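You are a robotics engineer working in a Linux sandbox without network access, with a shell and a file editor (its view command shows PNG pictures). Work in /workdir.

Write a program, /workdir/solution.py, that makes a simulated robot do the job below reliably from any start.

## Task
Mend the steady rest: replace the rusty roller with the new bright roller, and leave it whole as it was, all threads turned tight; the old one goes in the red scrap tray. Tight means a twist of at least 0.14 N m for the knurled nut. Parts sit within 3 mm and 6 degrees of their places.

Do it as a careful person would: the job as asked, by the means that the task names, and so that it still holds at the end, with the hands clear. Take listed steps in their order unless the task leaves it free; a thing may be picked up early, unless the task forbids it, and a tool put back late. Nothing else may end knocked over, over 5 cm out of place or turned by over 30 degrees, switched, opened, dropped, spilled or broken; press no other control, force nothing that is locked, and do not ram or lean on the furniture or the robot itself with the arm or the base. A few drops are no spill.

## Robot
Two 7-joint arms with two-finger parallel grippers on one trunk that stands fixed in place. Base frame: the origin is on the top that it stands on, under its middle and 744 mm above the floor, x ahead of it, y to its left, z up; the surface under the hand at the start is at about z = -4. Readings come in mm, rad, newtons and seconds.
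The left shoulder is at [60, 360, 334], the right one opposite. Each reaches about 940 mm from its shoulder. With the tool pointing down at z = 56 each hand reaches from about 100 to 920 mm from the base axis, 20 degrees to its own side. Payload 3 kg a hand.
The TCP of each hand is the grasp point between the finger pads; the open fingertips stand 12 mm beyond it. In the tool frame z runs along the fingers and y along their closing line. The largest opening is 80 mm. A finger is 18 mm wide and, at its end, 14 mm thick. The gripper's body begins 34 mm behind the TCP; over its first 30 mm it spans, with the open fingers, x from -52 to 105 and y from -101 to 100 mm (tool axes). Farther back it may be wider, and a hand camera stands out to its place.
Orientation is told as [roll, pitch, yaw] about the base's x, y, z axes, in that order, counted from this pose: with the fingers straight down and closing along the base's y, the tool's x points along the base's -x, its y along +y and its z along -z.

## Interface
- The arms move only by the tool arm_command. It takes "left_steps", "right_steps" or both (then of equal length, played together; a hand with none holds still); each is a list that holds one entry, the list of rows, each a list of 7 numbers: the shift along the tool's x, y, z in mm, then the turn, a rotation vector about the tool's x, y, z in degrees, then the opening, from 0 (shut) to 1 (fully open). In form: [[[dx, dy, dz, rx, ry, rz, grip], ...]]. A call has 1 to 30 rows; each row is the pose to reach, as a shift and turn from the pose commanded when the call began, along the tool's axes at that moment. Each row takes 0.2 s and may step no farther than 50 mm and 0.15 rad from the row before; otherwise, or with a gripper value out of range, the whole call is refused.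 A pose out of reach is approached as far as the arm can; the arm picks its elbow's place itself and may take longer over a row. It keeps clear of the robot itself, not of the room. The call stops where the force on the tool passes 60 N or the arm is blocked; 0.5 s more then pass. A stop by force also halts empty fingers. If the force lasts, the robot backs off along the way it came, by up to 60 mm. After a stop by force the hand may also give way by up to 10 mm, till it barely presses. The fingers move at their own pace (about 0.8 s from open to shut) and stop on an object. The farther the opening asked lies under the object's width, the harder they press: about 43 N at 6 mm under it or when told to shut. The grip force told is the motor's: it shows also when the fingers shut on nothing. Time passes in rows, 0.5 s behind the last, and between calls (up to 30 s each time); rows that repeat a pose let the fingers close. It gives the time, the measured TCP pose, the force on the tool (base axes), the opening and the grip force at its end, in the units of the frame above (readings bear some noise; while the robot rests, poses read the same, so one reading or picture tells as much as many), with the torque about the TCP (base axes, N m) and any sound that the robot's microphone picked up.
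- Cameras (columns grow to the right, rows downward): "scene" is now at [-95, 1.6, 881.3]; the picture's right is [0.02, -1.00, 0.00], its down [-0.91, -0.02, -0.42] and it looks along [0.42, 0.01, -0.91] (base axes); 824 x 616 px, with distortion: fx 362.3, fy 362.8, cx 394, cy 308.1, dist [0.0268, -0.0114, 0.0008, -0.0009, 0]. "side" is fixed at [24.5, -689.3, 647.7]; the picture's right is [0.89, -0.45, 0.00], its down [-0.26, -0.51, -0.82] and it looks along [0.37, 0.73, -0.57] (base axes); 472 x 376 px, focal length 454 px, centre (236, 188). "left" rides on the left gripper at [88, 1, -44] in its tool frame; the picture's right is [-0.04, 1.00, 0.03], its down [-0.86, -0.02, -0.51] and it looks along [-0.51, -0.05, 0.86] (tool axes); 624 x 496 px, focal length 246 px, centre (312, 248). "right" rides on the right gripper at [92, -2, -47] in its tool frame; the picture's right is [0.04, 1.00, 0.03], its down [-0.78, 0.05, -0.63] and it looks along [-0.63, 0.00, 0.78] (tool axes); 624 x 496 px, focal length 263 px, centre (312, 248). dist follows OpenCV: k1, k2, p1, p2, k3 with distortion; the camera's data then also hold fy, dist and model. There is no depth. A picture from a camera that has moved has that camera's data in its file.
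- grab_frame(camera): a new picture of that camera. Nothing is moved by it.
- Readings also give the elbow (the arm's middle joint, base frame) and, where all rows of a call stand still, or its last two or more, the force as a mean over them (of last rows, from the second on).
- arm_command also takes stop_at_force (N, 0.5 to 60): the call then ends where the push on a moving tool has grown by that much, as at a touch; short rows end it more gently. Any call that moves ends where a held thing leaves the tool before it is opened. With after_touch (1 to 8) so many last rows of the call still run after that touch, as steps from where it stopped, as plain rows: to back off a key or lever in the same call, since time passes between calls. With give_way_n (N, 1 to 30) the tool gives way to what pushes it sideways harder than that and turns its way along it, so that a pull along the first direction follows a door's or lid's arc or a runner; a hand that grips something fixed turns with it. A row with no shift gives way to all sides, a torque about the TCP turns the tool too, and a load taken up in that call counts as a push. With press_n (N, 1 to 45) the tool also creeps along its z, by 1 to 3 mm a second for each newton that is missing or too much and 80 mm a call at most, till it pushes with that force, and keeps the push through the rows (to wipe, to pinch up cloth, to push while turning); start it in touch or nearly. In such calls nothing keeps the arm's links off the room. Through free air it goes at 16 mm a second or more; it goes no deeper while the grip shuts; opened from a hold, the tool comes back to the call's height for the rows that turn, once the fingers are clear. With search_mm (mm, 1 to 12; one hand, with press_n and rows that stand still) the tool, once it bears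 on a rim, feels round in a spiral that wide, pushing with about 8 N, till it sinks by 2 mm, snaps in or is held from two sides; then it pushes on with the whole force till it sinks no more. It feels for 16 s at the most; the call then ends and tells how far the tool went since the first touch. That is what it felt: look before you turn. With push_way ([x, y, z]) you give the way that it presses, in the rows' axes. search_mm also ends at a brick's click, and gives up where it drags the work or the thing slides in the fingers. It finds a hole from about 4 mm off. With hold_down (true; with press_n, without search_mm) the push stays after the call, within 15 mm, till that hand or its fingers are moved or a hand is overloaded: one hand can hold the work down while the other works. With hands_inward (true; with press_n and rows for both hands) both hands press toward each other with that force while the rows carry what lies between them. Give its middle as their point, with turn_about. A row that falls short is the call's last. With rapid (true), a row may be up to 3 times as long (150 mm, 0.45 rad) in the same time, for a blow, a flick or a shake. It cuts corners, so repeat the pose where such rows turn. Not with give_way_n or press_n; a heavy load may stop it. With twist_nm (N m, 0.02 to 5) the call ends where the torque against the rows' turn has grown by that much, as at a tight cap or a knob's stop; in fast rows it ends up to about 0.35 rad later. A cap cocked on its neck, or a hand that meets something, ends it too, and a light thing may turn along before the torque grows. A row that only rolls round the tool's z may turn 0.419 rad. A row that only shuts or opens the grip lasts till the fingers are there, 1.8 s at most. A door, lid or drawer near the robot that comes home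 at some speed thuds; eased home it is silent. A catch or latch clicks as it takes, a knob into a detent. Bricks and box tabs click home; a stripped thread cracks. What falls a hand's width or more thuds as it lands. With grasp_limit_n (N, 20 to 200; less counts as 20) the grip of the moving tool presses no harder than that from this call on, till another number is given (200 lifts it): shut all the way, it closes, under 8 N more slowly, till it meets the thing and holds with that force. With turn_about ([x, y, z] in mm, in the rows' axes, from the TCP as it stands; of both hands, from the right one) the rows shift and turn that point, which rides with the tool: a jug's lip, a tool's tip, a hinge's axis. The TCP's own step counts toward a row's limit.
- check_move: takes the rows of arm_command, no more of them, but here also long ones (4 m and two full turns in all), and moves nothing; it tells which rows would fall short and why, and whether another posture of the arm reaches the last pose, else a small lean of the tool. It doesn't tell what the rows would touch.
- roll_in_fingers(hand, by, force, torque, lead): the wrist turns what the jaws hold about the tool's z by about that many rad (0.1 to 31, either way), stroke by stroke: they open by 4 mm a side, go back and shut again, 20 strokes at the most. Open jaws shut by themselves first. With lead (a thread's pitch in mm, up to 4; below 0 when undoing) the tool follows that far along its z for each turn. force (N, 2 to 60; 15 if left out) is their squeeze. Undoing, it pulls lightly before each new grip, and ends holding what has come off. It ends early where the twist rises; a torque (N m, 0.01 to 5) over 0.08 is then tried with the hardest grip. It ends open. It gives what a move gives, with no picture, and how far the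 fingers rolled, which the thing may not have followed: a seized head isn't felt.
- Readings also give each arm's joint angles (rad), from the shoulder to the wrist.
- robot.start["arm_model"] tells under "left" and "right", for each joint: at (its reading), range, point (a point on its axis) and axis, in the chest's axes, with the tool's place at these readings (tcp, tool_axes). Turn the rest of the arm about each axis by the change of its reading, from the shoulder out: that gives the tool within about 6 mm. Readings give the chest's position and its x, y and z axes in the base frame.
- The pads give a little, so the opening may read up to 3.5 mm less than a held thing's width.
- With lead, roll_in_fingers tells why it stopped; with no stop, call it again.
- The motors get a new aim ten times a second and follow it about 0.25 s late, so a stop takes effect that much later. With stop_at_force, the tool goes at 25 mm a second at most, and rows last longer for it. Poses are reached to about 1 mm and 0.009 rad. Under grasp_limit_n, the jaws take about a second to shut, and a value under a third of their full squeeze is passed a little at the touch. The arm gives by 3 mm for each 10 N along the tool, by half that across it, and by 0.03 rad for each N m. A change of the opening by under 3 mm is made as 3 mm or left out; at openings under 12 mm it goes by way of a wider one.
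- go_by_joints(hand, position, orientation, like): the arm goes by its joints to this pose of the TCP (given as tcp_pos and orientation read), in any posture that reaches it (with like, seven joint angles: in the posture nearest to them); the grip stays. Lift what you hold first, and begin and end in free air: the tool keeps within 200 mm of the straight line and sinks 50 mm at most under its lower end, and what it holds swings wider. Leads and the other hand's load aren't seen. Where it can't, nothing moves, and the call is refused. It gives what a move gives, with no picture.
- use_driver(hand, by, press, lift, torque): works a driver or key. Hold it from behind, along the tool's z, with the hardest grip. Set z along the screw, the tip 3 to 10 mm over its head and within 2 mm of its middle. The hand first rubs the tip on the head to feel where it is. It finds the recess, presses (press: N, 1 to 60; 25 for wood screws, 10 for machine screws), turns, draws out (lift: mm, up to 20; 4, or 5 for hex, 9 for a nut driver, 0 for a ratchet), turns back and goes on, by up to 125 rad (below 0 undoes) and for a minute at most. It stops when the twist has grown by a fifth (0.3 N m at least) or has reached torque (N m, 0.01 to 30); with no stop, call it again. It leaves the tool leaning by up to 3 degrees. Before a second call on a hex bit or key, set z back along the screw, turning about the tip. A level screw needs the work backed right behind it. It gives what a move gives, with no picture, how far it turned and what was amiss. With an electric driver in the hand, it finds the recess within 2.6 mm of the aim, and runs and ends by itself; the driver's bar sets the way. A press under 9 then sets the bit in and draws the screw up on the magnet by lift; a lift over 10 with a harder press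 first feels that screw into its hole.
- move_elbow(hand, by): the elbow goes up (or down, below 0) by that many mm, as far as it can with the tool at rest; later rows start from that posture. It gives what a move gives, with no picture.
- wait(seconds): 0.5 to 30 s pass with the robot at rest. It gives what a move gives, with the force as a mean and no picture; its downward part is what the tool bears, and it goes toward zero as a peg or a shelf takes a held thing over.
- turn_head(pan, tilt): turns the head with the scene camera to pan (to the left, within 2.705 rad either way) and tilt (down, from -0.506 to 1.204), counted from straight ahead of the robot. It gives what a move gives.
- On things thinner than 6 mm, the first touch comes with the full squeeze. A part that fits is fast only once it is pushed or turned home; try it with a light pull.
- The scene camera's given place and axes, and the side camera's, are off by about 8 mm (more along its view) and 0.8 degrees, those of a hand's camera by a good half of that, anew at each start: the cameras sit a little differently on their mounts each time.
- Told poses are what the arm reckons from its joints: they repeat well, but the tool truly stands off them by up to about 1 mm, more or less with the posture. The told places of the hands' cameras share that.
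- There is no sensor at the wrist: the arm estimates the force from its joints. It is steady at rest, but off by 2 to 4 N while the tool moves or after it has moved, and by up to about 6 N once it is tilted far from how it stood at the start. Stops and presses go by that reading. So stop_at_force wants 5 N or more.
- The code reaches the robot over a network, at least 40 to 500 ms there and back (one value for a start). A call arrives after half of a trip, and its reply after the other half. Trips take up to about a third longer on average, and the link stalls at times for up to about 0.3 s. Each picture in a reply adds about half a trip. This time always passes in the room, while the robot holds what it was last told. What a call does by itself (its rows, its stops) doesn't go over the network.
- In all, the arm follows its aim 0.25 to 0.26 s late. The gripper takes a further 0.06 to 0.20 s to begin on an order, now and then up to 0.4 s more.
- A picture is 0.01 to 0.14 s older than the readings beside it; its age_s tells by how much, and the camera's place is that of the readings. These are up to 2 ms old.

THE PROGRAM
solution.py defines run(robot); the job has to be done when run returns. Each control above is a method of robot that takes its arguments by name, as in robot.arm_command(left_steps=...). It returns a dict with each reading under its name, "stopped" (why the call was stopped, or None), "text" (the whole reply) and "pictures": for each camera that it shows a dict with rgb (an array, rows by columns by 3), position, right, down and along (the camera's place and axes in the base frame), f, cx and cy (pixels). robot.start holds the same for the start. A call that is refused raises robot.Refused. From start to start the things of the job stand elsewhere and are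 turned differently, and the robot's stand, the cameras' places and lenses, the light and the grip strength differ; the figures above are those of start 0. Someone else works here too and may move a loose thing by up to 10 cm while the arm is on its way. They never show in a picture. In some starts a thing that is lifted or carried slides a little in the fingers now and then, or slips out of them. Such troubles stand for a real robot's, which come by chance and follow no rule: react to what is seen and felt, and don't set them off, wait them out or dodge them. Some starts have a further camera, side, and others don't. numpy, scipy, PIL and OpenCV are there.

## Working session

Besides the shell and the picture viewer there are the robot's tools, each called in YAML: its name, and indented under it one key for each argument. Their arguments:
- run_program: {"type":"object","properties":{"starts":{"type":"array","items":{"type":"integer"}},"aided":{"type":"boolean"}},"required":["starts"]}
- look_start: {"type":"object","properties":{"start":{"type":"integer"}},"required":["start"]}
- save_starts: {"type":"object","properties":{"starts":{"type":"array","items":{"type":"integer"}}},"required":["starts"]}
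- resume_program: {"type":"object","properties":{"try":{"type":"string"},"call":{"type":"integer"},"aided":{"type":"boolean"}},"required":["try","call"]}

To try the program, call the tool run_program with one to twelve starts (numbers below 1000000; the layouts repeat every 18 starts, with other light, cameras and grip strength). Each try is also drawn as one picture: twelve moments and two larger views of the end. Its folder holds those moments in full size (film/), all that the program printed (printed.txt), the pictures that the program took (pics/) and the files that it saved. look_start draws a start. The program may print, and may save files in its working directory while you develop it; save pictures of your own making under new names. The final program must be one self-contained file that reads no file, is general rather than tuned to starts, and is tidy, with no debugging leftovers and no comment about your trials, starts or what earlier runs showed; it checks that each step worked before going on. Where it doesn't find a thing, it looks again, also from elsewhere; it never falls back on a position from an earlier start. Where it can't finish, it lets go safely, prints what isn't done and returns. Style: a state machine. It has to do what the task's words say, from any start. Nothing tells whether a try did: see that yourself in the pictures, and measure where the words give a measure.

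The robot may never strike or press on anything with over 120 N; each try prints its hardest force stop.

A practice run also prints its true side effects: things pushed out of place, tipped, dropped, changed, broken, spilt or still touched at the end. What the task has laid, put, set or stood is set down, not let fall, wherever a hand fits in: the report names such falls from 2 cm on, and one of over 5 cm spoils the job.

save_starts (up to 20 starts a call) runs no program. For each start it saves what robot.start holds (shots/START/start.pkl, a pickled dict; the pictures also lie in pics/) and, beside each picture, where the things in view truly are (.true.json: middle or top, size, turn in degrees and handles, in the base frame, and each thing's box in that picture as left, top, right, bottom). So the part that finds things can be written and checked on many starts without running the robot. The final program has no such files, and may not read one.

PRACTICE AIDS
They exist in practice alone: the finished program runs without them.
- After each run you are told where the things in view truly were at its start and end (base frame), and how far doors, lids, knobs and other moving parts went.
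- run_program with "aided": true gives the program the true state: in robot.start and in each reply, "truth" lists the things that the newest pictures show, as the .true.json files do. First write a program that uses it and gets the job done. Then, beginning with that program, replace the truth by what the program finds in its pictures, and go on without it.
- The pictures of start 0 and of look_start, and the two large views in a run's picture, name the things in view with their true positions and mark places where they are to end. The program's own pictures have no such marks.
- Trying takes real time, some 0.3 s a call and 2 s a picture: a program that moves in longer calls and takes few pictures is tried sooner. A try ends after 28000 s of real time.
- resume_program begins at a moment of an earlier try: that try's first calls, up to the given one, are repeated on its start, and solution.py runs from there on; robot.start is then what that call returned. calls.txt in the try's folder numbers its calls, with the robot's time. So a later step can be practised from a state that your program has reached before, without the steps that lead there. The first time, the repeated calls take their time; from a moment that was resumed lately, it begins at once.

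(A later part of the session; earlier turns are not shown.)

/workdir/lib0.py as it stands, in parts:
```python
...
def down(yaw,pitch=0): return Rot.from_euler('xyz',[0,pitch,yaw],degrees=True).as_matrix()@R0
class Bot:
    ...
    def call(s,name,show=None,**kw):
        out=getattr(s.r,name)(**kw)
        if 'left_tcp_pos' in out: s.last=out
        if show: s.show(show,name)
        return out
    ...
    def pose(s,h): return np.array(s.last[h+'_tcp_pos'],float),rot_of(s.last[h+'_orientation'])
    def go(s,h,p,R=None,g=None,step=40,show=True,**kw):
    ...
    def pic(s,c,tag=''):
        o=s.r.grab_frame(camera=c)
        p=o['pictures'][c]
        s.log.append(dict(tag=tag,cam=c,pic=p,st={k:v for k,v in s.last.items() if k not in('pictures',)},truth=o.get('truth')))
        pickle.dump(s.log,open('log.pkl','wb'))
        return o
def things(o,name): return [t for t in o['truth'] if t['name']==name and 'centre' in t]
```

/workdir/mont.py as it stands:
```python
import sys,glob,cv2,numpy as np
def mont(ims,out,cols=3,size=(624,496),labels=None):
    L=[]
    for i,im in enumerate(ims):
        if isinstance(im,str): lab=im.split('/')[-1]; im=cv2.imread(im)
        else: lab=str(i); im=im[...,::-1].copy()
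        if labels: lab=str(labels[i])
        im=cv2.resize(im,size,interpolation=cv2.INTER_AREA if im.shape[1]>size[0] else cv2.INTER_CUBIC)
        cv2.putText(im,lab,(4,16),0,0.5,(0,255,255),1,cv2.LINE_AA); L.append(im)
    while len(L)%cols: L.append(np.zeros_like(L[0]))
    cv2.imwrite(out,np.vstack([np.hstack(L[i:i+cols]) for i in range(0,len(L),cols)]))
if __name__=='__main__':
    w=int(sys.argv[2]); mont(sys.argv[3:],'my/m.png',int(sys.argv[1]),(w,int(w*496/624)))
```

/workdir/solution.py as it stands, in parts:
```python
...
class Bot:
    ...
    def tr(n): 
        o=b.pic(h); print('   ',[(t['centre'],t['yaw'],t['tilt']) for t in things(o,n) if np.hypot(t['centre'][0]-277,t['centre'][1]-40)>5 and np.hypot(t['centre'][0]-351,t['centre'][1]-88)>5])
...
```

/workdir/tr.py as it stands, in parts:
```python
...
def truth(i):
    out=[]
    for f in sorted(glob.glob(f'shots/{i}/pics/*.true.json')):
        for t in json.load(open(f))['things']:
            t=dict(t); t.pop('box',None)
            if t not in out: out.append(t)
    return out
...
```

resume_program:
  try: "008_start0"
  call: 79
  aided: true

```text
start 0: the program ran to its end; ended at 507 s after 52 calls; force stops 0; side effects: none; picture: runs/009_start0/film.png
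truly, at the start (base frame, mm): bright roller middle [277.0, 40.0, 43.0], turned -87.0 degrees; thrust collar middle [277.0, 40.0, 58.0], turned -87.0 degrees; bright roller middle [481.0, 302.0, 6.0], turned -124.0 degrees; thrust collar middle [356.0, 1.0, 58.0], turned -87.0 degrees; bright roller middle [351.0, 88.0, 43.0], turned -87.0 degrees; thrust collar middle [351.0, 88.0, 58.0], turned -87.0 degrees; knurled nut middle [277.0, 40.0, 70.0], turned -87.0 degrees; knurled nut middle [356.0, 1.0, 71.0], turned -140.0 degrees; knurled nut middle [351.0, 88.0, 70.0], turned -87.0 degrees; rusty roller middle [356.0, 1.0, 43.0], turned -87.0 degrees; red scrap tray top [257.0, -222.0, 0.0], turned -71.0 degrees; leaflet middle [632.0, 194.0, 131.0], turned -91.0 degrees; oilstone middle [624.0, -400.0, 17.0], turned -53.0 degrees; red scrap tray middle [257.0, -222.0, 11.0], turned -71.0 degrees; steady rest middle [325.0, 43.0, 36.0], turned -87.0 degrees
truly, at the end (base frame, mm): bright roller middle [277.0, 40.0, 43.0], turned -87.0 degrees; thrust collar middle [277.0, 40.0, 58.0], turned -87.0 degrees; bright roller middle [356.0, 1.0, 43.0], turned 175.0 degrees; thrust collar middle [356.0, 1.0, 58.0], turned -86.0 degrees; bright roller middle [351.0, 88.0, 43.0], turned -87.0 degrees; thrust collar middle [351.0, 88.0, 58.0], turned -87.0 degrees; knurled nut middle [277.0, 40.0, 70.0], turned -87.0 degrees; knurled nut middle [355.0, 1.0, 70.0], turned -168.0 degrees; knurled nut middle [350.0, 88.0, 70.0], turned -87.0 degrees; rusty roller middle [258.0, -221.0, 10.0], turned -177.0 degrees; red scrap tray top [257.0, -222.0, 0.0], turned -71.0 degrees; steady rest middle [324.0, 43.0, 36.0], turned -87.0 degrees; red scrap tray middle [257.0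, -222.0, 11.0], turned -71.0 degrees; leaflet middle [632.0, 194.0, 131.0], turned -91.0 degrees; marker pen middle [682.0, 497.0, 5.0], turned -18.0 degrees
ight hand): the force on the tool changed by as much as was asked; the commanded pose now lies on the row's line, as far along as the tool got"]
    [([356.0, 1.0, 58.0], -86.0, 0)]
arm_command t 305.3 [358.8, 0.6, 66.3] [-0.003, 0.0, 0.522] F [-1.2, -1.4, 1.0] T [-0.06, -0.21, 0.17] op 48.2 0.0 []
    [([356.0, 1.0, 58.0], -86.0, 0)]
arm_command t 306.4 [357.9, 1.1, 110.3] [-0.002, 0.0, 0.522] F [-0.5, -0.2, -0.1] T [-0.05, -0.39, 0.22] op 48.2 0.0 []
arm_command t 308.1 [420.9, -149.2, 110.0] [0.0, 0.0, 0.522] F [-0.9, 1.5, 0.6] T [-0.21, -0.28, 0.25] op 48.2 0.0 []
arm_command t 309.0 [421.7, -148.9, 40.2] [-0.003, 0.002, 0.522] F [-1.6, 0.7, 2.0] T [-0.19, -0.39, 0.3] op 48.2 0.1 []
arm_command t 310.8 [421.0, -148.6, 9.8] [-0.003, 0.002, 0.522] F [0.5, 1.5, 2.4] T [-0.3, -0.1, 0.25] op 48.2 0.0 []
arm_command t 312.0 [421.0, -148.5, 9.9] [-0.003, 0.0, 0.522] F [0.7, 1.4, 2.1] T [-0.24, -0.07, 0.26] op 24.8 43.2 []
    [([420.0, -149.0, 3.0], 41.0, 0)]
arm_command t 313.4 [420.4, -149.7, 110.5] [-0.003, 0.002, 0.522] F [-1.4, -1.4, -0.2] T [0.04, -0.37, 0.0] op 24.8 43.4 []
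arm_command t 315.2 [355.6, 1.6, 99.7] [-0.002, 0.0, 0.522] F [-0.5, -0.1, -0.5] T [-0.1, -0.44, 0.1] op 24.8 43.5 []
    [([355.0, 1.0, 94.0], 41.0, 0)]
arm_command t 317.8 [355.2, 0.5, 85.8] [-0.003, 0.004, 0.522] F [0.2, -1.2, 0.1] T [0.03, 0.06, 0.26] op 24.8 43.4 ["stopped in row 9 (right hand): the force on the tool changed by as much as was asked; the commanded pose now lies on the row's line, as far along as the tool got"]
    [([355.0, 1.0, 79.0], 42.0, 0)]
arm_command t 320.2 [355.2, 0.5, 85.8] [-0.002, 0.004, 0.522] F [-4.5, -3.1, 6.9] T [0.05, 0.06, 0.22] op 24.8 42.7 []
    [([355.0, 1.0, 79.0], 42.0, 0)]
roll_in_fingers t 389.4 [355.1, 1.8, 82.8] [-0.011, 0.009, -1.576] F [-1.3, 0.7, 2.1] T [-0.16, -0.41, -0.13] op 38.9 0.0 ['fingers rolled: 17.802', 'strokes: 7']
    [([355.0, 1.0, 75.0], 102.0, 0)]
roll_in_fingers t 455.5 [355.2, 0.8, 80.4] [0.009, 0.016, -1.585] F [-0.2, -0.8, -0.5] T [0.0, -0.23, 0.13] op 38.9 0.1 ['fingers rolled: 15.708', 'strokes: 6']
    [([355.0, 1.0, 72.0], -79.0, 0)]
roll_in_fingers t 505.7 [355.7, 1.1, 78.6] [0.009, -0.015, 0.853] F [-3.0, -2.0, 0.1] T [-0.08, -0.5, 0.22] op 39.2 0.2 ['fingers rolled: 7.697', 'strokes: 5', 'stopped: the twist at the wrist rose to the torque asked for']
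    [([355.0, 1.0, 70.0], -168.0, 0)]
arm_command t 507.1 [355.6, 1.3, 118.4] [0.009, -0.015, 0.853] F [0.3, -1.8, -0.5] T [0.17, -0.27, 0.1] op 48.2 0.0 []
```

```bash
cd /workdir && head -27 runs/009_start0/printed.txt | cut -c12-150; python3 - <<'E'
import pickle
from mont import mont
L=[l for l in pickle.load(open('runs/009_start0/log.pkl','rb'))]
print(len(L))
mont([L[0]['pic']['rgb'][100:310,207:417]]+[l['pic']['rgb'][190:440,187:437] for l in L[1:18]],'my/m.png',6,(312,312))
E
```

```text
 t 266.1 [439.7, 302.8, 200.0] [-0.002, 0.0, -0.002] F [1.0, -0.8, -0.4] T [0.25, 0.06, 0.04] op 64.1 0.1 []
0, 302.0, 6.0], -124.0, 0)]
 t 267.7 [480.3, 301.8, 60.1] [0.0, 0.004, -0.004] F [-0.5, -0.4, -0.6] T [0.06, -0.14, -0.14] op 64.1 0.1 []
0, 302.0, 6.0], -124.0, 0)]
 t 270.3 [481.8, 302.4, 13.6] [0.0, 0.0, -0.002] F [-0.8, -0.5, -0.7] T [0.04, -0.26, 0.03] op 64.1 0.0 []
 t 272.0 [481.8, 302.4, 13.7] [0.0, -0.002, -0.002] F [-0.8, -0.1, -0.9] T [-0.02, -0.29, 0.07] op 42.5 42.8 []
0, 303.0, 6.0], -125.0, 0)]
 t 273.3 [480.8, 301.6, 110.5] [0.0, 0.002, -0.002] F [1.0, 0.1, -2.5] T [0.06, -0.01, -0.09] op 42.5 42.8 []
 t 275.9 [357.4, 1.5, 104.8] [0.005, 0.002, -1.045] F [1.5, 0.1, -3.3] T [-0.02, 0.06, -0.07] op 42.5 42.8 []
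0, 2.0, 97.0], 175.0, 0)]
 t 278.9 [356.6, 1.3, 78.3] [0.003, 0.002, -1.045] F [-0.7, -0.7, -1.3] T [0.18, -0.09, 0.04] op 42.5 42.8 ["stopped in row 12 (left hand):
0, 2.0, 70.0], 175.0, 0)]
 t 282.8 [355.2, 0.3, 50.2] [0.002, 0.0, -1.047] F [-1.7, 0.7, 4.8] T [0.27, -0.57, -0.02] op 42.5 43.2 ['the left tool went since the firs
0, 1.0, 43.0], 175.0, 0)]
 t 285.5 [355.6, 0.1, 50.2] [0.004, -0.002, -1.045] F [-2.9, 3.0, 10.8] T [0.15, -0.17, -0.1] op 42.5 42.3 []
0, 1.0, 43.0], 175.0, 0)]
 t 287.5 [355.6, 0.1, 50.1] [0.002, 0.0, -1.047] F [0.2, 0.5, -0.1] T [-0.06, -0.34, -0.16] op 55.4 0.0 []
0, 1.0, 43.0], 175.0, 0)]
 t 288.6 [355.7, 3.0, 115.5] [0.002, -0.002, -1.045] F [-0.4, -0.3, -1.4] T [0.17, -0.34, 0.0] op 55.4 0.1 []
 t 291.2 [357.2, 349.1, 220.3] [-0.003, 0.0, -0.002] F [0.5, -0.4, -0.5] T [0.03, -0.24, -0.2] op 55.4 0.1 []
 t 293.0 [420.3, -229.9, 59.8] [-0.003, 0.002, 0.522] F [-3.0, -0.6, 0.9] T [-0.04, -0.57, 0.24] op 47.5 0.0 []
 t 295.6 [422.3, -230.8, 10.5] [-0.003, 0.002, 0.522] F [-1.0, -0.2, 0.4] T [-0.16, -0.23, 0.32] op 47.5 0.0 []
 t 297.3 [422.3, -230.8, 10.6] [-0.003, 0.0, 0.522] F [-1.1, -0.1, 0.4] T [-0.2, -0.23, 0.3] op 29.2 42.9 []
0, -232.0, 2.0], -86.0, 0)]
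 t 298.6 [422.5, -230.0, 109.8] [-0.002, 0.002, 0.522] F [-1.9, -0.4, -0.8] T [-0.11, -0.24, 0.15] op 29.2 43.4 []
0, -231.0, 101.0], -86.0, 0)]
 t 300.7 [358.0, 1.8, 100.7] [-0.005, 0.0, 0.522] F [-1.1, -0.3, 0.8] T [-0.03, -0.38, 0.0] op 29.2 43.0 []
20
```

View /workdir/my/m.png

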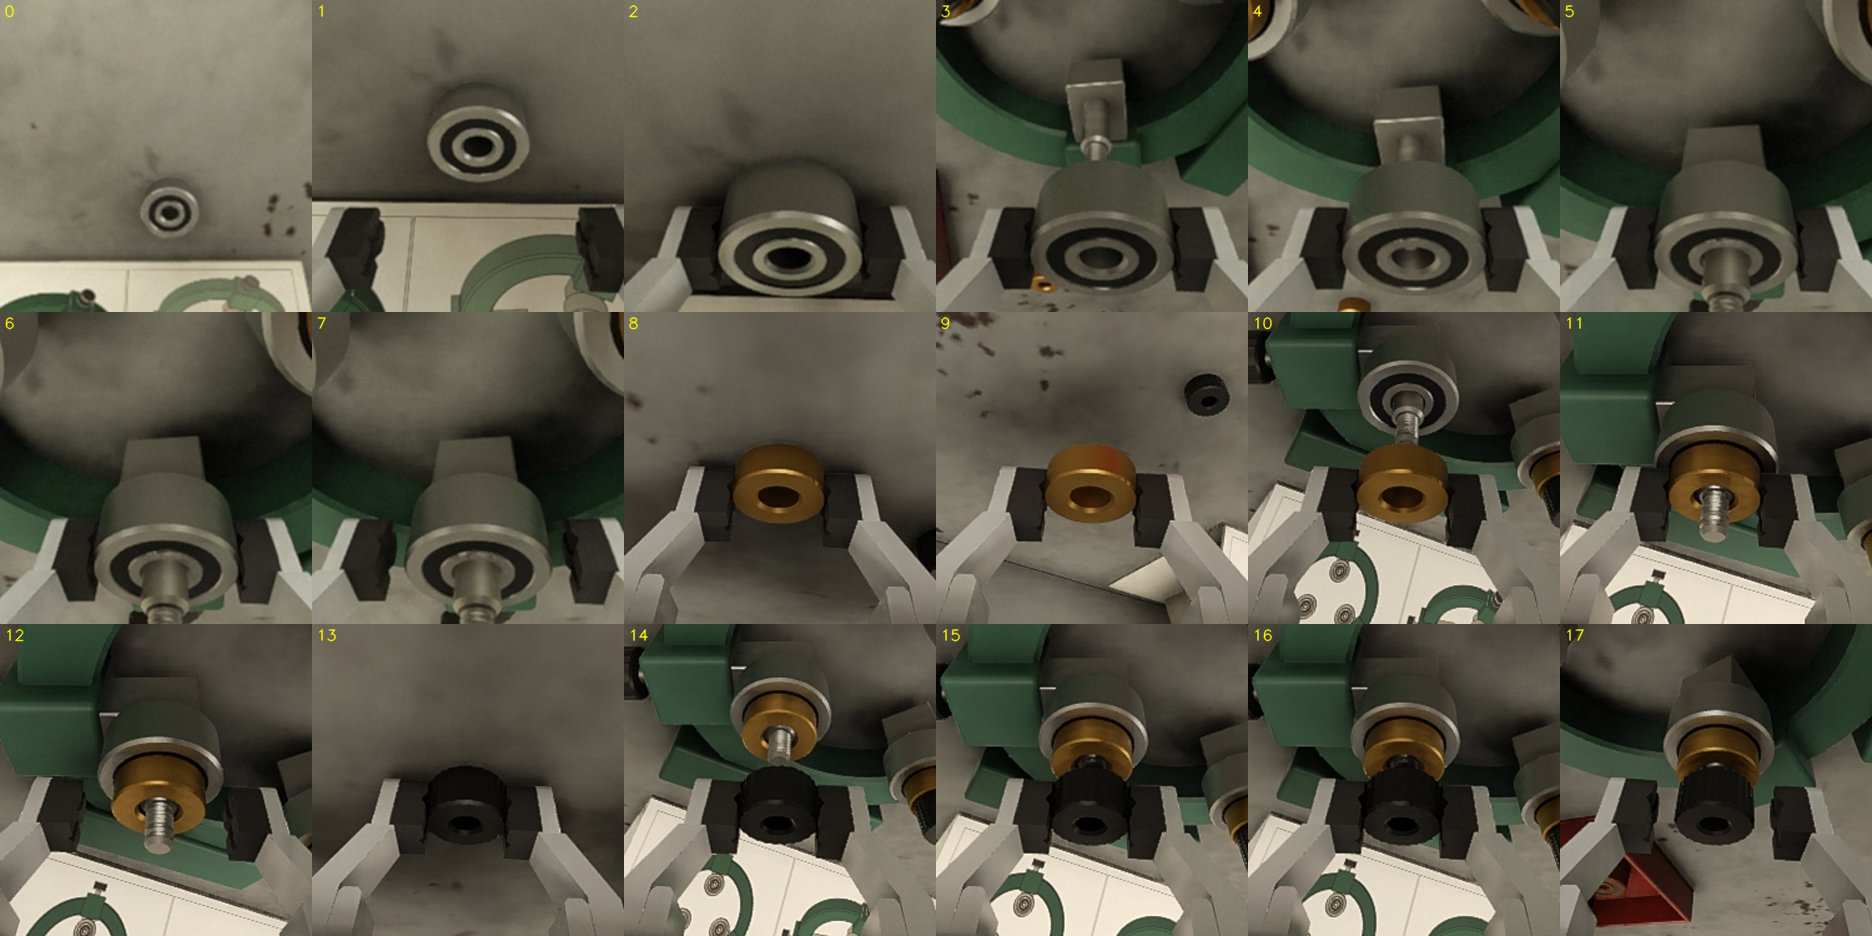

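```bash
cd /workdir
cat > e4.py <<'E'
import time
def run(robot):
    b=Bot(robot)
    for h,sg in(('left',1),('right',-1)):
        p,R=b.pose(h); b.go(h,[400,p[1],330])
    b.pic('scene');b.pic('side')
    b.go('left',[330,680,300],down(0)); print(b.last['left_joint angles'])
    b.pic('scene');b.pic('side')
    def chk(h,way):
        p0,Rc=b.pose(h)
        rows=[[*map(float,Rc.T@(np.array(p)-p0)),*map(float,Rot.from_matrix(Rc.T@R).as_rotvec(degrees=True)),0.8] for p,R in way]
        t=time.time(); o=robot.check_move(**{h+'_steps':[rows]}); 
        return '%.1f '%(time.time()-t)+o['text'].replace('\n',' | ')[:420],o
    for h in('right','left'):
        for yaw in(-135,-90,-45,0,45,90,135):
            t,o=chk(h,[([350,200,200],down(yaw)),([53,208,130],down(yaw)),([53,208,8],down(yaw))])
            print(h,yaw,t)
    print({k:v for k,v in o.items() if k not in('text','truth')})
    b.call('wait',show='left',seconds=0.5)
E
cat lib0.py e4.py > solution.py
```

```text
(no output)
```

run_program:
  starts: [15]
  aided: true

```text
start 15: the program ran to its end; ended at 17 s after 22 calls; force stops 0; side effects: none; picture: runs/010_start15/film.png
truly, at the start (base frame, mm): bright roller middle [271.0, 54.0, 33.0], turned -85.0 degrees; thrust collar middle [271.0, 54.0, 46.0], turned -85.0 degrees; bright roller middle [53.0, 208.0, -1.0], turned -84.0 degrees; thrust collar middle [343.0, 20.0, 46.0], turned -85.0 degrees; bright roller middle [336.0, 100.0, 33.0], turned -85.0 degrees; thrust collar middle [336.0, 100.0, 46.0], turned -85.0 degrees; knurled nut middle [271.0, 54.0, 58.0], turned -85.0 degrees; knurled nut middle [343.0, 20.0, 60.0], turned 54.0 degrees; knurled nut middle [336.0, 100.0, 58.0], turned -85.0 degrees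; rusty roller middle [343.0, 20.0, 33.0], turned -85.0 degrees; red scrap tray top [301.0, -198.0, -6.0], turned -80.0 degrees; leaflet middle [583.0, 184.0, 132.0], turned -85.0 degrees; oilstone middle [639.0, -343.0, 1.0], turned -35.0 degrees; steady rest middle [314.0, 58.0, 26.0], turned -85.0 degrees; marker pen middle [634.0, 558.0, -1.0], turned -71.0 degrees; red scrap tray middle [301.0, -198.0, 4.0], turned -80.0 degrees
truly, at the end (base frame, mm): bright roller middle [271.0, 54.0, 33.0], turned -85.0 degrees; thrust collar middle [271.0, 54.0, 46.0], turned -85.0 degrees; bright roller middle [53.0, 208.0, -1.0], turned -84.0 degrees; thrust collar middle [343.0, 20.0, 46.0], turned -85.0 degrees; bright roller middle [336.0, 100.0, 33.0], turned -85.0 degrees; thrust collar middle [336.0, 100.0, 46.0], turned -85.0 degrees; knurled nut middle [271.0, 54.0, 58.0], turned -85.0 degrees; knurled nut middle [343.0, 20.0, 60.0], turned 54.0 degrees; knurled nut middle [336.0, 100.0, 58.0], turned -85.0 degrees; rusty roller middle [343.0, 20.0, 33.0], turned -85.0 degrees; red scrap tray top [301.0, -198.0, -6.0], turned -80.0 degrees; red scrap tray middle [301.0, -198.0, 4.0], turned -80.0 degrees; steady rest middle [314.0, 58.0, 26.0], turned -85.0 degrees; marker pen middle [634.0, 558.0, -1.0], turned -71.0 degrees; oilstone middle [639.0, -343.0, 1.0], turned -35.0 degrees
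et the other arm; short by 109.0 mm and 0.0 rad; no clear posture reaches the last pose from here; it does with the tool turned by [0.192, 0.192, 0.0] rad about the base axes)
right 135 0.5 right hand would fall short: row 2, 3 (row 2: the arm would meet the other arm; short by 109.0 mm and 0.0 rad; no clear posture reaches the last pose from here; it does with the tool turned by [0.367, 0.367, 0.0] rad about the base axes)
left -135 0.4 left hand would fall short: row 2, 3 (row 2: joint 2, 4 at its end (1 is at the shoulder); short by 208.0 mm and 0.0 rad; no clear posture reaches the last pose from here; it does with the tool turned by [0.367, 0.367, 0.0] rad about the base axes)
left -90 0.5 left hand would fall short: row 2, 3 (row 2: joint 2, 4 at its end (1 is at the shoulder); short by 208.0 mm and 0.0 rad; no clear posture reaches the last pose from here)
left -45 0.4 left hand would fall short: row 2, 3 (row 2: joint 2, 4 at its end (1 is at the shoulder); short by 208.0 mm and 0.0 rad; no clear posture reaches the last pose from here; it does with the tool turned by [0.367, 0.367, 0.0] rad about the base axes)
left 0 0.7 left hand would fall short: row 2, 3 (row 2: joint 2, 4 at its end (1 is at the shoulder); short by 208.0 mm and 0.0 rad; no clear posture reaches the last pose from here)
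left 45 0.4 left hand would fall short: row 2, 3 (row 2: joint 2, 4 at its end (1 is at the shoulder); short by 208.0 mm and 0.0 rad; no clear posture reaches the last pose from here; it does with the tool turned by [0.367, 0.367, 0.0] rad about the base axes)
left 90 0.4 left hand would fall short: row 2, 3 (row 2: joint 2, 4 at its end (1 is at the shoulder); short by 208.0 mm and 0.0 rad; no clear posture reaches the last pose from here; it does with the tool turned by [0.192, 0.192, 0.0] rad about the base axes)
left 135 0.4 left hand would fall short: row 2, 3 (row 2: joint 2, 7 at its end (1 is at the shoulder); short by 229.0 mm and 0.0 rad; no clear posture reaches the last pose from here; it does with the tool turned by [0.367, 0.367, 0.0] rad about the base axes)
{'stopped': None, 'left hand would fall short': 'row 2, 3 (row 2: joint 2, 7 at its end (1 is at the shoulder); short by 229.0 mm and 0.0 rad; no clear posture reaches the last pose from here; it does with the tool turned by [0.367, 0.367, 0.0] rad about the base axes)', 'pictures': {}}
wait t 17.0 [330.0, 679.8, 299.9] [0.0, 0.0, 0.0] F [-0.2, -0.4, 0.8] T [0.1, -0.02, -0.22] op 80.0 0.0 []
```

```bash
cd /workdir && sed -n 4,10p runs/010_start15/printed.txt | cut -c1-260; python3 - <<'E'
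import pickle
from mont import mont
L=[l for l in pickle.load(open('runs/010_start15/log.pkl','rb'))]
mont([L[2]['pic']['rgb'],L[3]['pic']['rgb']],'my/m.png',2,(824,616))
E
ls runs/010_start15/film
```

```text
[-0.215, -0.433, -0.63, 2.52, -0.293, 1.002, -0.639]
right -135 0.5 right hand would fall short: row 1, 2, 3 (row 1: the arm would meet the robot's body; short by 98.0 mm and 0.593 rad; no clear posture reaches the last pose from here; it does with the tool turned by [0.367, 0.367, 0.0] rad about the base axes)
right -90 0.4 right hand would fall short: row 2, 3 (row 2: the arm would meet the robot's body; short by 306.0 mm and 0.017 rad; no clear posture reaches the last pose from here)
right -45 0.4 right hand would fall short: row 2, 3 (row 2: the arm would meet the other arm; short by 109.0 mm and 0.0 rad; no clear posture reaches the last pose from here; it does with the tool turned by [0.367, 0.367, 0.0] rad about the base axes)
right 0 0.4 right hand would fall short: row 2, 3 (row 2: the arm would meet the other arm; short by 108.0 mm and 0.0 rad; no clear posture reaches the last pose from here)
right 45 0.5 right hand would fall short: row 2, 3 (row 2: the arm would meet the other arm; short by 108.0 mm and 0.0 rad; no clear posture reaches the last pose from here; it does with the tool turned by [0.367, 0.367, 0.0] rad about the base axes)
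right 90 0.4 right hand would fall short: row 2, 3 (row 2: the arm would meet the other arm; short by 109.0 mm and 0.0 rad; no clear posture reaches the last pose from here; it does with the tool turned by [0.192, 0.192, 0.0] rad about the base axes)
00_0s.png
01_0s.png
02_4s.png
03_4s.png
04_4s.png
05_9s.png
06_9s.png
07_14s.png
08_14s.png
09_14s.png
10_17s.png
11_17s.png
```

View /workdir/my/m.png

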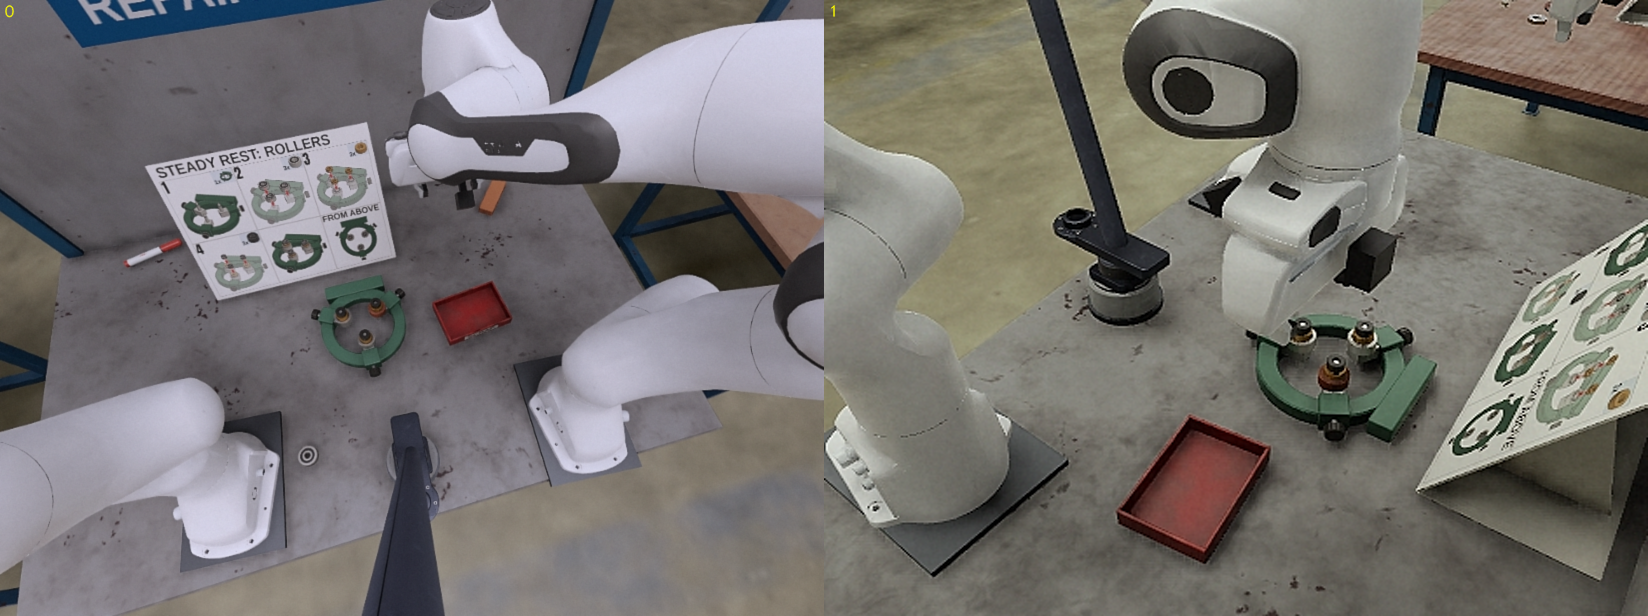

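View /workdir/runs/010_start15/film.png

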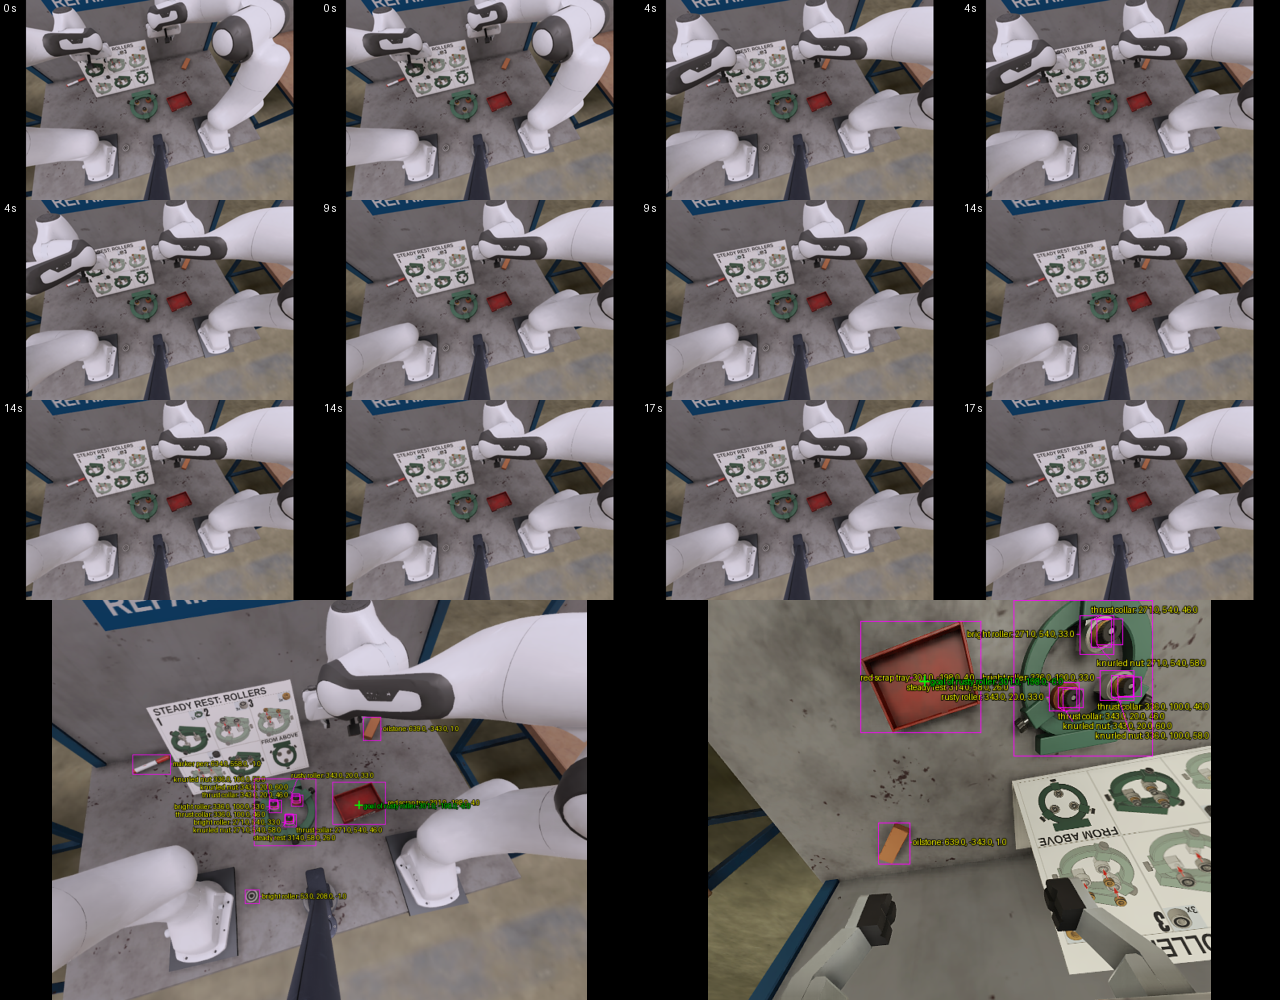

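```bash
cd /workdir
tail -4 runs/009_start0/calls.txt; cat > e5.py <<'E'
def run(robot):
    b=Bot(robot); h='right'
    def tr(n='knurled nut'): 
        o=b.pic(h); print('   ',[(t['centre'][2],t['yaw']) for t in things(o,n)],[(t['centre'],t['yaw']) for t in things(o,'steady rest')])
    def ramp(n):
        b.call('arm_command',right_steps=[[[0,0,0,0,0,0,0]]],grasp_limit_n=200); T=[b.last['right_wrist_torque'][2]]; y0=b.last['right_orientation'][2]
        for k in range(n):
            o=b.call('arm_command',right_steps=[[[0,0,0,0,0,2,0],[0,0,0,0,0,4,0]]]); T.append(o['right_wrist_torque'][2])
            ex=[l for l in o['text'].split('\n') if not l.startswith(('left','right','chest','head','time_s'))]
            if ex: print(k,ex)
            if k%5==4: tr()
        print(T,np.degrees(o['right_orientation'][2]-y0))
        b.grip[h]=.6; b.call('arm_command',right_steps=[[[0,0,0,0,0,0,.6]]])
    tr(); ramp(15); tr()
    b.go(h,[355,1,120],show=False); b.go(h,[350.5,88,120],down(120),show=False); b.go(h,[350.5,88,77],step=6,stop_at_force=8,show=False)
    o=b.call('roll_in_fingers',show=h,hand=h,by=3,force=30,lead=1.3,torque=0.2); tr()
    ramp(10); tr()
    b.go(h,[350.5,88,140],show=False)
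E
cat lib0.py e5.py > solution.py
```

```text
128 455.6 s grab_frame
129 505.7 s roll_in_fingers
130 505.8 s grab_frame
131 507.1 s arm_command
```

resume_program:
  try: "009_start0"
  call: 129
  aided: true

```text
start 0: the program ran to its end; ended at 557 s after 43 calls; force stops 0; side effects: none; picture: runs/011_start0/film.png
truly, at the start (base frame, mm): bright roller middle [277.0, 40.0, 43.0], turned -87.0 degrees; thrust collar middle [277.0, 40.0, 58.0], turned -87.0 degrees; bright roller middle [481.0, 302.0, 6.0], turned -124.0 degrees; thrust collar middle [356.0, 1.0, 58.0], turned -87.0 degrees; bright roller middle [351.0, 88.0, 43.0], turned -87.0 degrees; thrust collar middle [351.0, 88.0, 58.0], turned -87.0 degrees; knurled nut middle [277.0, 40.0, 70.0], turned -87.0 degrees; knurled nut middle [356.0, 1.0, 71.0], turned -140.0 degrees; knurled nut middle [351.0, 88.0, 70.0], turned -87.0 degrees; rusty roller middle [356.0, 1.0, 43.0], turned -87.0 degrees; red scrap tray top [257.0, -222.0, 0.0], turned -71.0 degrees; leaflet middle [632.0, 194.0, 131.0], turned -91.0 degrees; oilstone middle [624.0, -400.0, 17.0], turned -53.0 degrees; red scrap tray middle [257.0, -222.0, 11.0], turned -71.0 degrees; steady rest middle [325.0, 43.0, 36.0], turned -87.0 degrees
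truly, at the end (base frame, mm): bright roller middle [277.0, 40.0, 43.0], turned -87.0 degrees; thrust collar middle [277.0, 40.0, 58.0], turned -87.0 degrees; bright roller middle [356.0, 1.0, 43.0], turned 175.0 degrees; thrust collar middle [356.0, 1.0, 58.0], turned -86.0 degrees; bright roller middle [350.0, 88.0, 43.0], turned -87.0 degrees; thrust collar middle [350.0, 88.0, 58.0], turned -87.0 degrees; knurled nut middle [277.0, 40.0, 70.0], turned -87.0 degrees; knurled nut middle [355.0, 1.0, 70.0], turned -168.0 degrees; knurled nut middle [350.0, 88.0, 70.0], turned -87.0 degrees; rusty roller middle [258.0, -221.0, 10.0], turned -177.0 degrees; red scrap tray top [257.0, -222.0, 0.0], turned -71.0 degrees; steady rest middle [324.0, 43.0, 36.0], turned -87.0 degrees; leaflet middle [632.0, 194.0, 131.0], turned -91.0 degrees; red scrap tray middle [257.0, -222.0, 11.0], turned -71.0 degrees; marker pen middle [682.0, 497.0, 5.0], turned -18.0 degrees
    [(70.0, -87.0), (70.0, -168.0), (70.0, -87.0)] [([324.0, 43.0, 36.0], -87.0)]
    [(70.0, -87.0), (70.0, -168.0), (70.0, -87.0)] [([324.0, 43.0, 36.0], -87.0)]
    [(70.0, -87.0), (70.0, -168.0), (70.0, -87.0)] [([324.0, 43.0, 36.0], -87.0)]
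    [(70.0, -87.0), (70.0, -168.0), (70.0, -87.0)] [([324.0, 43.0, 36.0], -87.0)]
[0.21, 0.53, 0.4, 0.4, 0.45, 0.57, 0.62, 0.49, 0.7, 0.55, 0.4, 0.45, 0.48, 0.65, 0.39, 0.52] -58.9573571189617
    [(70.0, -87.0), (70.0, -168.0), (70.0, -87.0)] [([324.0, 43.0, 36.0], -87.0)]
roll_in_fingers t 543.5 [350.4, 88.4, 76.9] [0.0, -0.005, 1.984] F [-1.7, -1.4, 1.0] T [0.19, -0.32, 0.06] op 38.9 0.1 ['fingers rolled: 0.035', 'strokes: 2', 'stopped: the twist at the wrist rose to the torque asked for']
    [(70.0, -87.0), (70.0, -168.0), (70.0, -84.0)] [([324.0, 43.0, 36.0], -87.0)]
    [(70.0, -87.0), (70.0, -168.0), (70.0, -87.0)] [([324.0, 43.0, 36.0], -87.0)]
    [(70.0, -87.0), (70.0, -168.0), (70.0, -87.0)] [([324.0, 43.0, 36.0], -87.0)]
[0.03, 0.78, 0.56, 0.45, 0.53, 0.51, 0.48, 0.47, 0.49, 0.4, 0.61] -39.018425848409066
    [(70.0, -87.0), (70.0, -168.0), (70.0, -87.0)] [([324.0, 43.0, 36.0], -87.0)]
```

```bash
cd /workdir
mkdir -p src && cat > src/a_base.py <<'E'
import cv2
import numpy as np
from scipy import ndimage
from scipy.optimize import least_squares
from scipy.spatial.transform import Rotation

HANDS = ("left", "right")
SIDE = {"left": 1.0, "right": -1.0}
SHOULDER = {"left": np.array([60.0, 360.0]), "right": np.array([60.0, -360.0])}
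FINGERS_DOWN = np.diag([-1.0, 1.0, -1.0])
UP = np.array([0.0, 0.0, 1.0])
FULL_OPENING = 80.0
FINGERTIP = 12.0       # how far the fingertips stand beyond the TCP
WRIST_MIDDLE = -0.785  # middle of the last joint's range
OWN_REACH = 275.0      # paths keep this far from the arm's own shoulder axis


class Trouble(Exception):
    """A step did not work."""


class Slipped(Trouble):
    """The held part has left the fingers."""


# ---------------------------------------------------------------- geometry

def wrap(angle):
    return (angle + np.pi) % (2 * np.pi) - np.pi


def heading(angle):
    return np.stack([np.cos(angle), np.sin(angle)], axis=-1)


def bearing(vector):
    return np.arctan2(vector[1], vector[0])


def distance(a, b):
    """Distance as seen from above."""
    return float(np.hypot(a[0] - b[0], a[1] - b[1]))


def turned(points, angle):
    """Plane points turned about the origin."""
    c, s = np.cos(angle), np.sin(angle)
    return np.asarray(points) @ np.array([[c, s], [-s, c]])


def at_height(xy, z):
    xy = np.asarray(xy, float)[..., :2]
    return np.concatenate([xy, np.broadcast_to(z, xy.shape[:-1])[..., None]], axis=-1)


def tool_axes(yaw, lean=0.0):
    """Fingers down, leant about their closing line (camera side up), then turned about the vertical."""
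    return Rotation.from_euler("xyz", [0.0, lean, yaw]).as_matrix() @ FINGERS_DOWN


def yaw_of(axes):
    return np.arctan2(-axes[0, 1], axes[1, 1])


class Grid:
    """A level raster: rows run along the base's x, columns along its y."""

    def __init__(self, centre, half, step):
        self.step = step
        count = np.round(np.broadcast_to(half, 2) / step).astype(int)
        self.origin = np.asarray(centre, float)[:2] - count * step
        self.shape = tuple(2 * count + 1)
        self.xy = self.origin + step * np.moveaxis(np.indices(self.shape), 0, -1)

    def cell(self, points):
        index = np.round((np.asarray(points)[..., :2] - self.origin) / self.step).astype(int)
        index = np.clip(index, 0, np.array(self.shape) - 1)
        return index[..., 0], index[..., 1]


E
cat > src/d_arm.py <<'E'
# ---------------------------------------------------------------- arms

def hand_outline(opening):
    """Points on the underside of the fingers, the gripper's body and its camera, in the tool frame."""
    points = []
    for side in (-1, 1):
        for x in (-9, 0, 9):
            points += [(x, side * (opening / 2 + out), z) for out, z in
                       ((0, FINGERTIP), (7, FINGERTIP), (14, FINGERTIP), (22, -8), (32, -18), (42, -28))]
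    points += [(x, y, -34) for x in np.linspace(-52, 52, 7) for y in np.linspace(-101, 101, 12)]
    points += [(x, y, -34) for x in np.linspace(66, 105, 4) for y in np.linspace(-33, 33, 5)]
    points += [(x, y, -64) for x in (-65, 0, 65) for y in (-110, -55, 0, 55, 110)]
    points += [(125, y, -55) for y in (-33, 0, 33)]
    return np.array(points, float)


class Link:
    """The robot and its newest readings."""

    def __init__(self, robot):
        self.robot = robot
        self.readings = robot.start

    def call(self, control, **arguments):
        reply = getattr(self.robot, control)(**arguments)
        if "left_tcp_pos" in reply:
            self.readings = reply
        return reply


class Arm:
    """One arm, moved in the base frame."""

    def __init__(self, link, name):
        self.link, self.name = link, name
        self.asked_opening = FULL_OPENING
        self.load = None  # the part between the fingers

    def read(self, what):
        return np.array(self.link.readings[f"{self.name}_{what}"], float)

    @property
    def position(self):
        return self.read("tcp_pos")

    @property
    def axes(self):
        return Rotation.from_euler("xyz", self.read("orientation")).as_matrix() @ FINGERS_DOWN

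    @property
    def opening(self):
        return float(self.read("opening"))

    def outline(self, opening=None):
        points = hand_outline(self.opening if opening is None else opening)
        if self.load is None:
            return points
        rim = self.opening / 2 * heading(np.linspace(0, 2 * np.pi, 12, endpoint=False))
        return np.vstack([points, at_height(np.vstack([rim, [0, 0]]), FINGERTIP + 8)])

    def send(self, rows, **options):
        """Plays rows of shift and turn; raises Slipped if the held part is gone afterwards."""
        rows = [[*map(float, row), self.asked_opening / FULL_OPENING] for row in rows]
        reply = self.link.call("arm_command", **{f"{self.name}_steps": [rows]}, **options)
        if self.load is not None and ("left the tool" in (reply["stopped"] or "") or self.opening < 5):
            raise Slipped(f"the {self.load.name} has slipped out of the fingers")
        return reply

    def rows_through(self, poses):
        """Base-frame poses as rows from the present pose, their turns kept continuous past half a turn."""
        position, axes = self.position, self.axes
        rows, before = [], np.zeros(3)
        for aim, aim_axes in poses:
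            turn = Rotation.from_matrix(axes.T @ aim_axes).as_rotvec()
            long_way = turn * (1 - 2 * np.pi / max(np.linalg.norm(turn), 1e-9))
            before = min((turn, long_way), key=lambda option: np.linalg.norm(option - before))
            rows.append([*(axes.T @ (aim - position)), *np.degrees(before)])
        return rows

    def can_follow(self, poses):
        picks = np.unique(np.linspace(0, len(poses) - 1, 30).round().astype(int))
        rows = [[*map(float, row), self.asked_opening / FULL_OPENING]
                for row in self.rows_through([poses[i] for i in picks])]
        reply = self.link.call("check_move", **{f"{self.name}_steps": [rows]})
        return "would fall short" not in reply["text"]

    def line(self, aim, axes=None, step=20.0, **options):
        """A short straight move in one call."""
        position, start = self.position, self.axes
        shift = start.T @ (aim - position)
        turn = np.zeros(3) if axes is None else Rotation.from_matrix(start.T @ axes).as_rotvec()
        count = int(np.clip(np.ceil(max(np.linalg.norm(shift) / step, np.linalg.norm(turn) / 0.12)), 1, 30))
        last = np.concatenate([shift, np.degrees(turn)])
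        return self.send([last * (i + 1) / count for i in range(count)], **options)

    def settle(self, aim, axes):
        """Takes out what a move has left of its error."""
        for _ in range(3):
            askew = Rotation.from_matrix(self.axes.T @ axes).magnitude()
            if np.linalg.norm(aim - self.position) < 0.4 and askew < 0.006:
                break
            self.line(aim, axes)

    def jaws(self, opening, force=200):
        self.asked_opening = float(np.clip(opening, 0.0, FULL_OPENING))
        self.send([np.zeros(6)] * 2, grasp_limit_n=force)

    def route(self, terrain, aim, yaw, lean=0.0, margin=14.0):
        """Poses that lead to the aim: around the own shoulder, over all obstacles, within the wrist's range."""
        start, axes = self.position, self.axes
        shoulder, start_yaw = SHOULDER[self.name], yaw_of(axes)
        swing = wrap(bearing(aim[:2] - shoulder) - bearing(start[:2] - shoulder))
        to_middle = swing + SIDE[self.name] * (WRIST_MIDDLE - self.read("joint angles")[6])
        turn = to_middle + wrap(yaw - start_yaw - to_middle)
        start_tilt = Rotation.from_matrix(tool_axes(start_yaw).T @ axes).as_rotvec()
        end_tilt = np.array([0.0, lean, 0.0])
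        nearest = min(OWN_REACH, distance(start, shoulder), distance(aim, shoulder))
        count = int(max(distance(start, aim) / 20, (abs(turn) + np.linalg.norm(end_tilt - start_tilt)) / 0.13)) + 2
        outline, places, attitudes, floors = self.outline(), [], [], []
        for t in np.linspace(0, 1, count):
            offset = ((1 - t) * start + t * aim)[:2] - shoulder
            place = shoulder + offset * max(1.0, nearest / np.linalg.norm(offset))
            tilt = Rotation.from_rotvec((1 - t) * start_tilt + t * end_tilt).as_matrix()
            attitude = tool_axes(start_yaw + t * turn) @ tilt
            places.append(place)
            attitudes.append(attitude)
            floors.append(margin - terrain.clearance(at_height(place, 0.0) + outline @ attitude.T))
        heights = np.maximum(ndimage.maximum_filter1d(floors, 3), np.linspace(start[2], aim[2], count))
        heights = np.minimum(np.maximum.accumulate(heights), np.maximum.accumulate(heights[::-1])[::-1])
        corners = [(at_height(p, z), a) for p, z, a in zip(places, heights, attitudes)] + [(aim, attitudes[-1])]
        poses, before = [], start
        for corner, attitude in corners:
            pieces = int(np.linalg.norm(corner - before) / 30) + 1
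            poses += [(before + (corner - before) * (i + 1) / pieces, attitude) for i in range(pieces)]
            before = corner
        return poses

    def travel(self, terrain, aim, yaw, lean=0.0):
        """Goes through free air to the aim."""
        axes = tool_axes(yaw, lean)
        for _ in range(3):
            poses = self.route(terrain, aim, yaw, lean)
            for first in range(0, len(poses), 30):
                stretch = poses[first:first + 30]
                reply = self.send(self.rows_through(stretch))
                if reply["stopped"] or np.linalg.norm(self.position - stretch[-1][0]) > 10:
                    break
            if np.linalg.norm(self.position - aim) < 4 and Rotation.from_matrix(self.axes.T @ axes).magnitude() < 0.05:
                return
        raise Trouble(f"the {self.name} hand did not get to {np.round(aim)}")


E
cat > e6.py <<'E'
import pickle
class Flat:
    def __init__(s,L): s.L=L
    def clearance(s,p):
        L=s.L; a=np.radians(L['yaw']+90); q=turned(p[:,:2]-L['centre'][:2],-a)
        H=np.where(abs(q[:,1])<L['size'][0]/2+20,np.clip((q[:,0]+L['size'][1]/2+15)*1.5,0,300),0)
        return (p[:,2]-np.maximum(H,85)).min()
def things(o,name): return [t for t in o['truth'] if t['name']==name and 'centre' in t]
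def run(robot):
    link=Link(robot); A={h:Arm(link,h) for h in HANDS}; log=[]
    T=Flat(things(robot.start,'leaflet')[0])
    c=np.mean([t['centre'] for t in things(robot.start,'thrust collar')],0)
    def pic(cam,tag):
        o=robot.grab_frame(camera=cam)
        log.append(dict(tag=tag,cam=cam,pic=o['pictures'][cam],st={k:v for k,v in link.readings.items() if k not in('pictures','truth')},truth=o.get('truth')))
    def park(h): A[h].travel(T,np.array([300,640*SIDE[h],300.]),SIDE[h]*0.3)
    for h in HANDS: park(h)
    link.call('turn_head',pan=0,tilt=1.15); pic('scene','survey')
    for h in HANDS:
        b=bearing(c[:2]-SHOULDER[h])
        for tw,lean,z in[(-70,0.0,170),(10,0.4,130),(90,0,120),(170,0.4,150),(45,0,200)]:
            yaw=b-SIDE[h]*np.radians(tw)
            aim=at_height(c[:2]+heading(yaw)*(30+60*lean),z)
            ok=A[h].can_follow(A[h].route(T,aim,yaw,lean))
            if ok:
                try: A[h].travel(T,aim,yaw,lean)
                except Trouble as e: print(e)
                pic(h,'cal')
            else: print(h,tw,'not reachable')
        park(h)
    pickle.dump(log,open('log.pkl','wb'))
E
cat src/a_base.py src/d_arm.py e6.py > solution.py
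```

```text
(no output)
```

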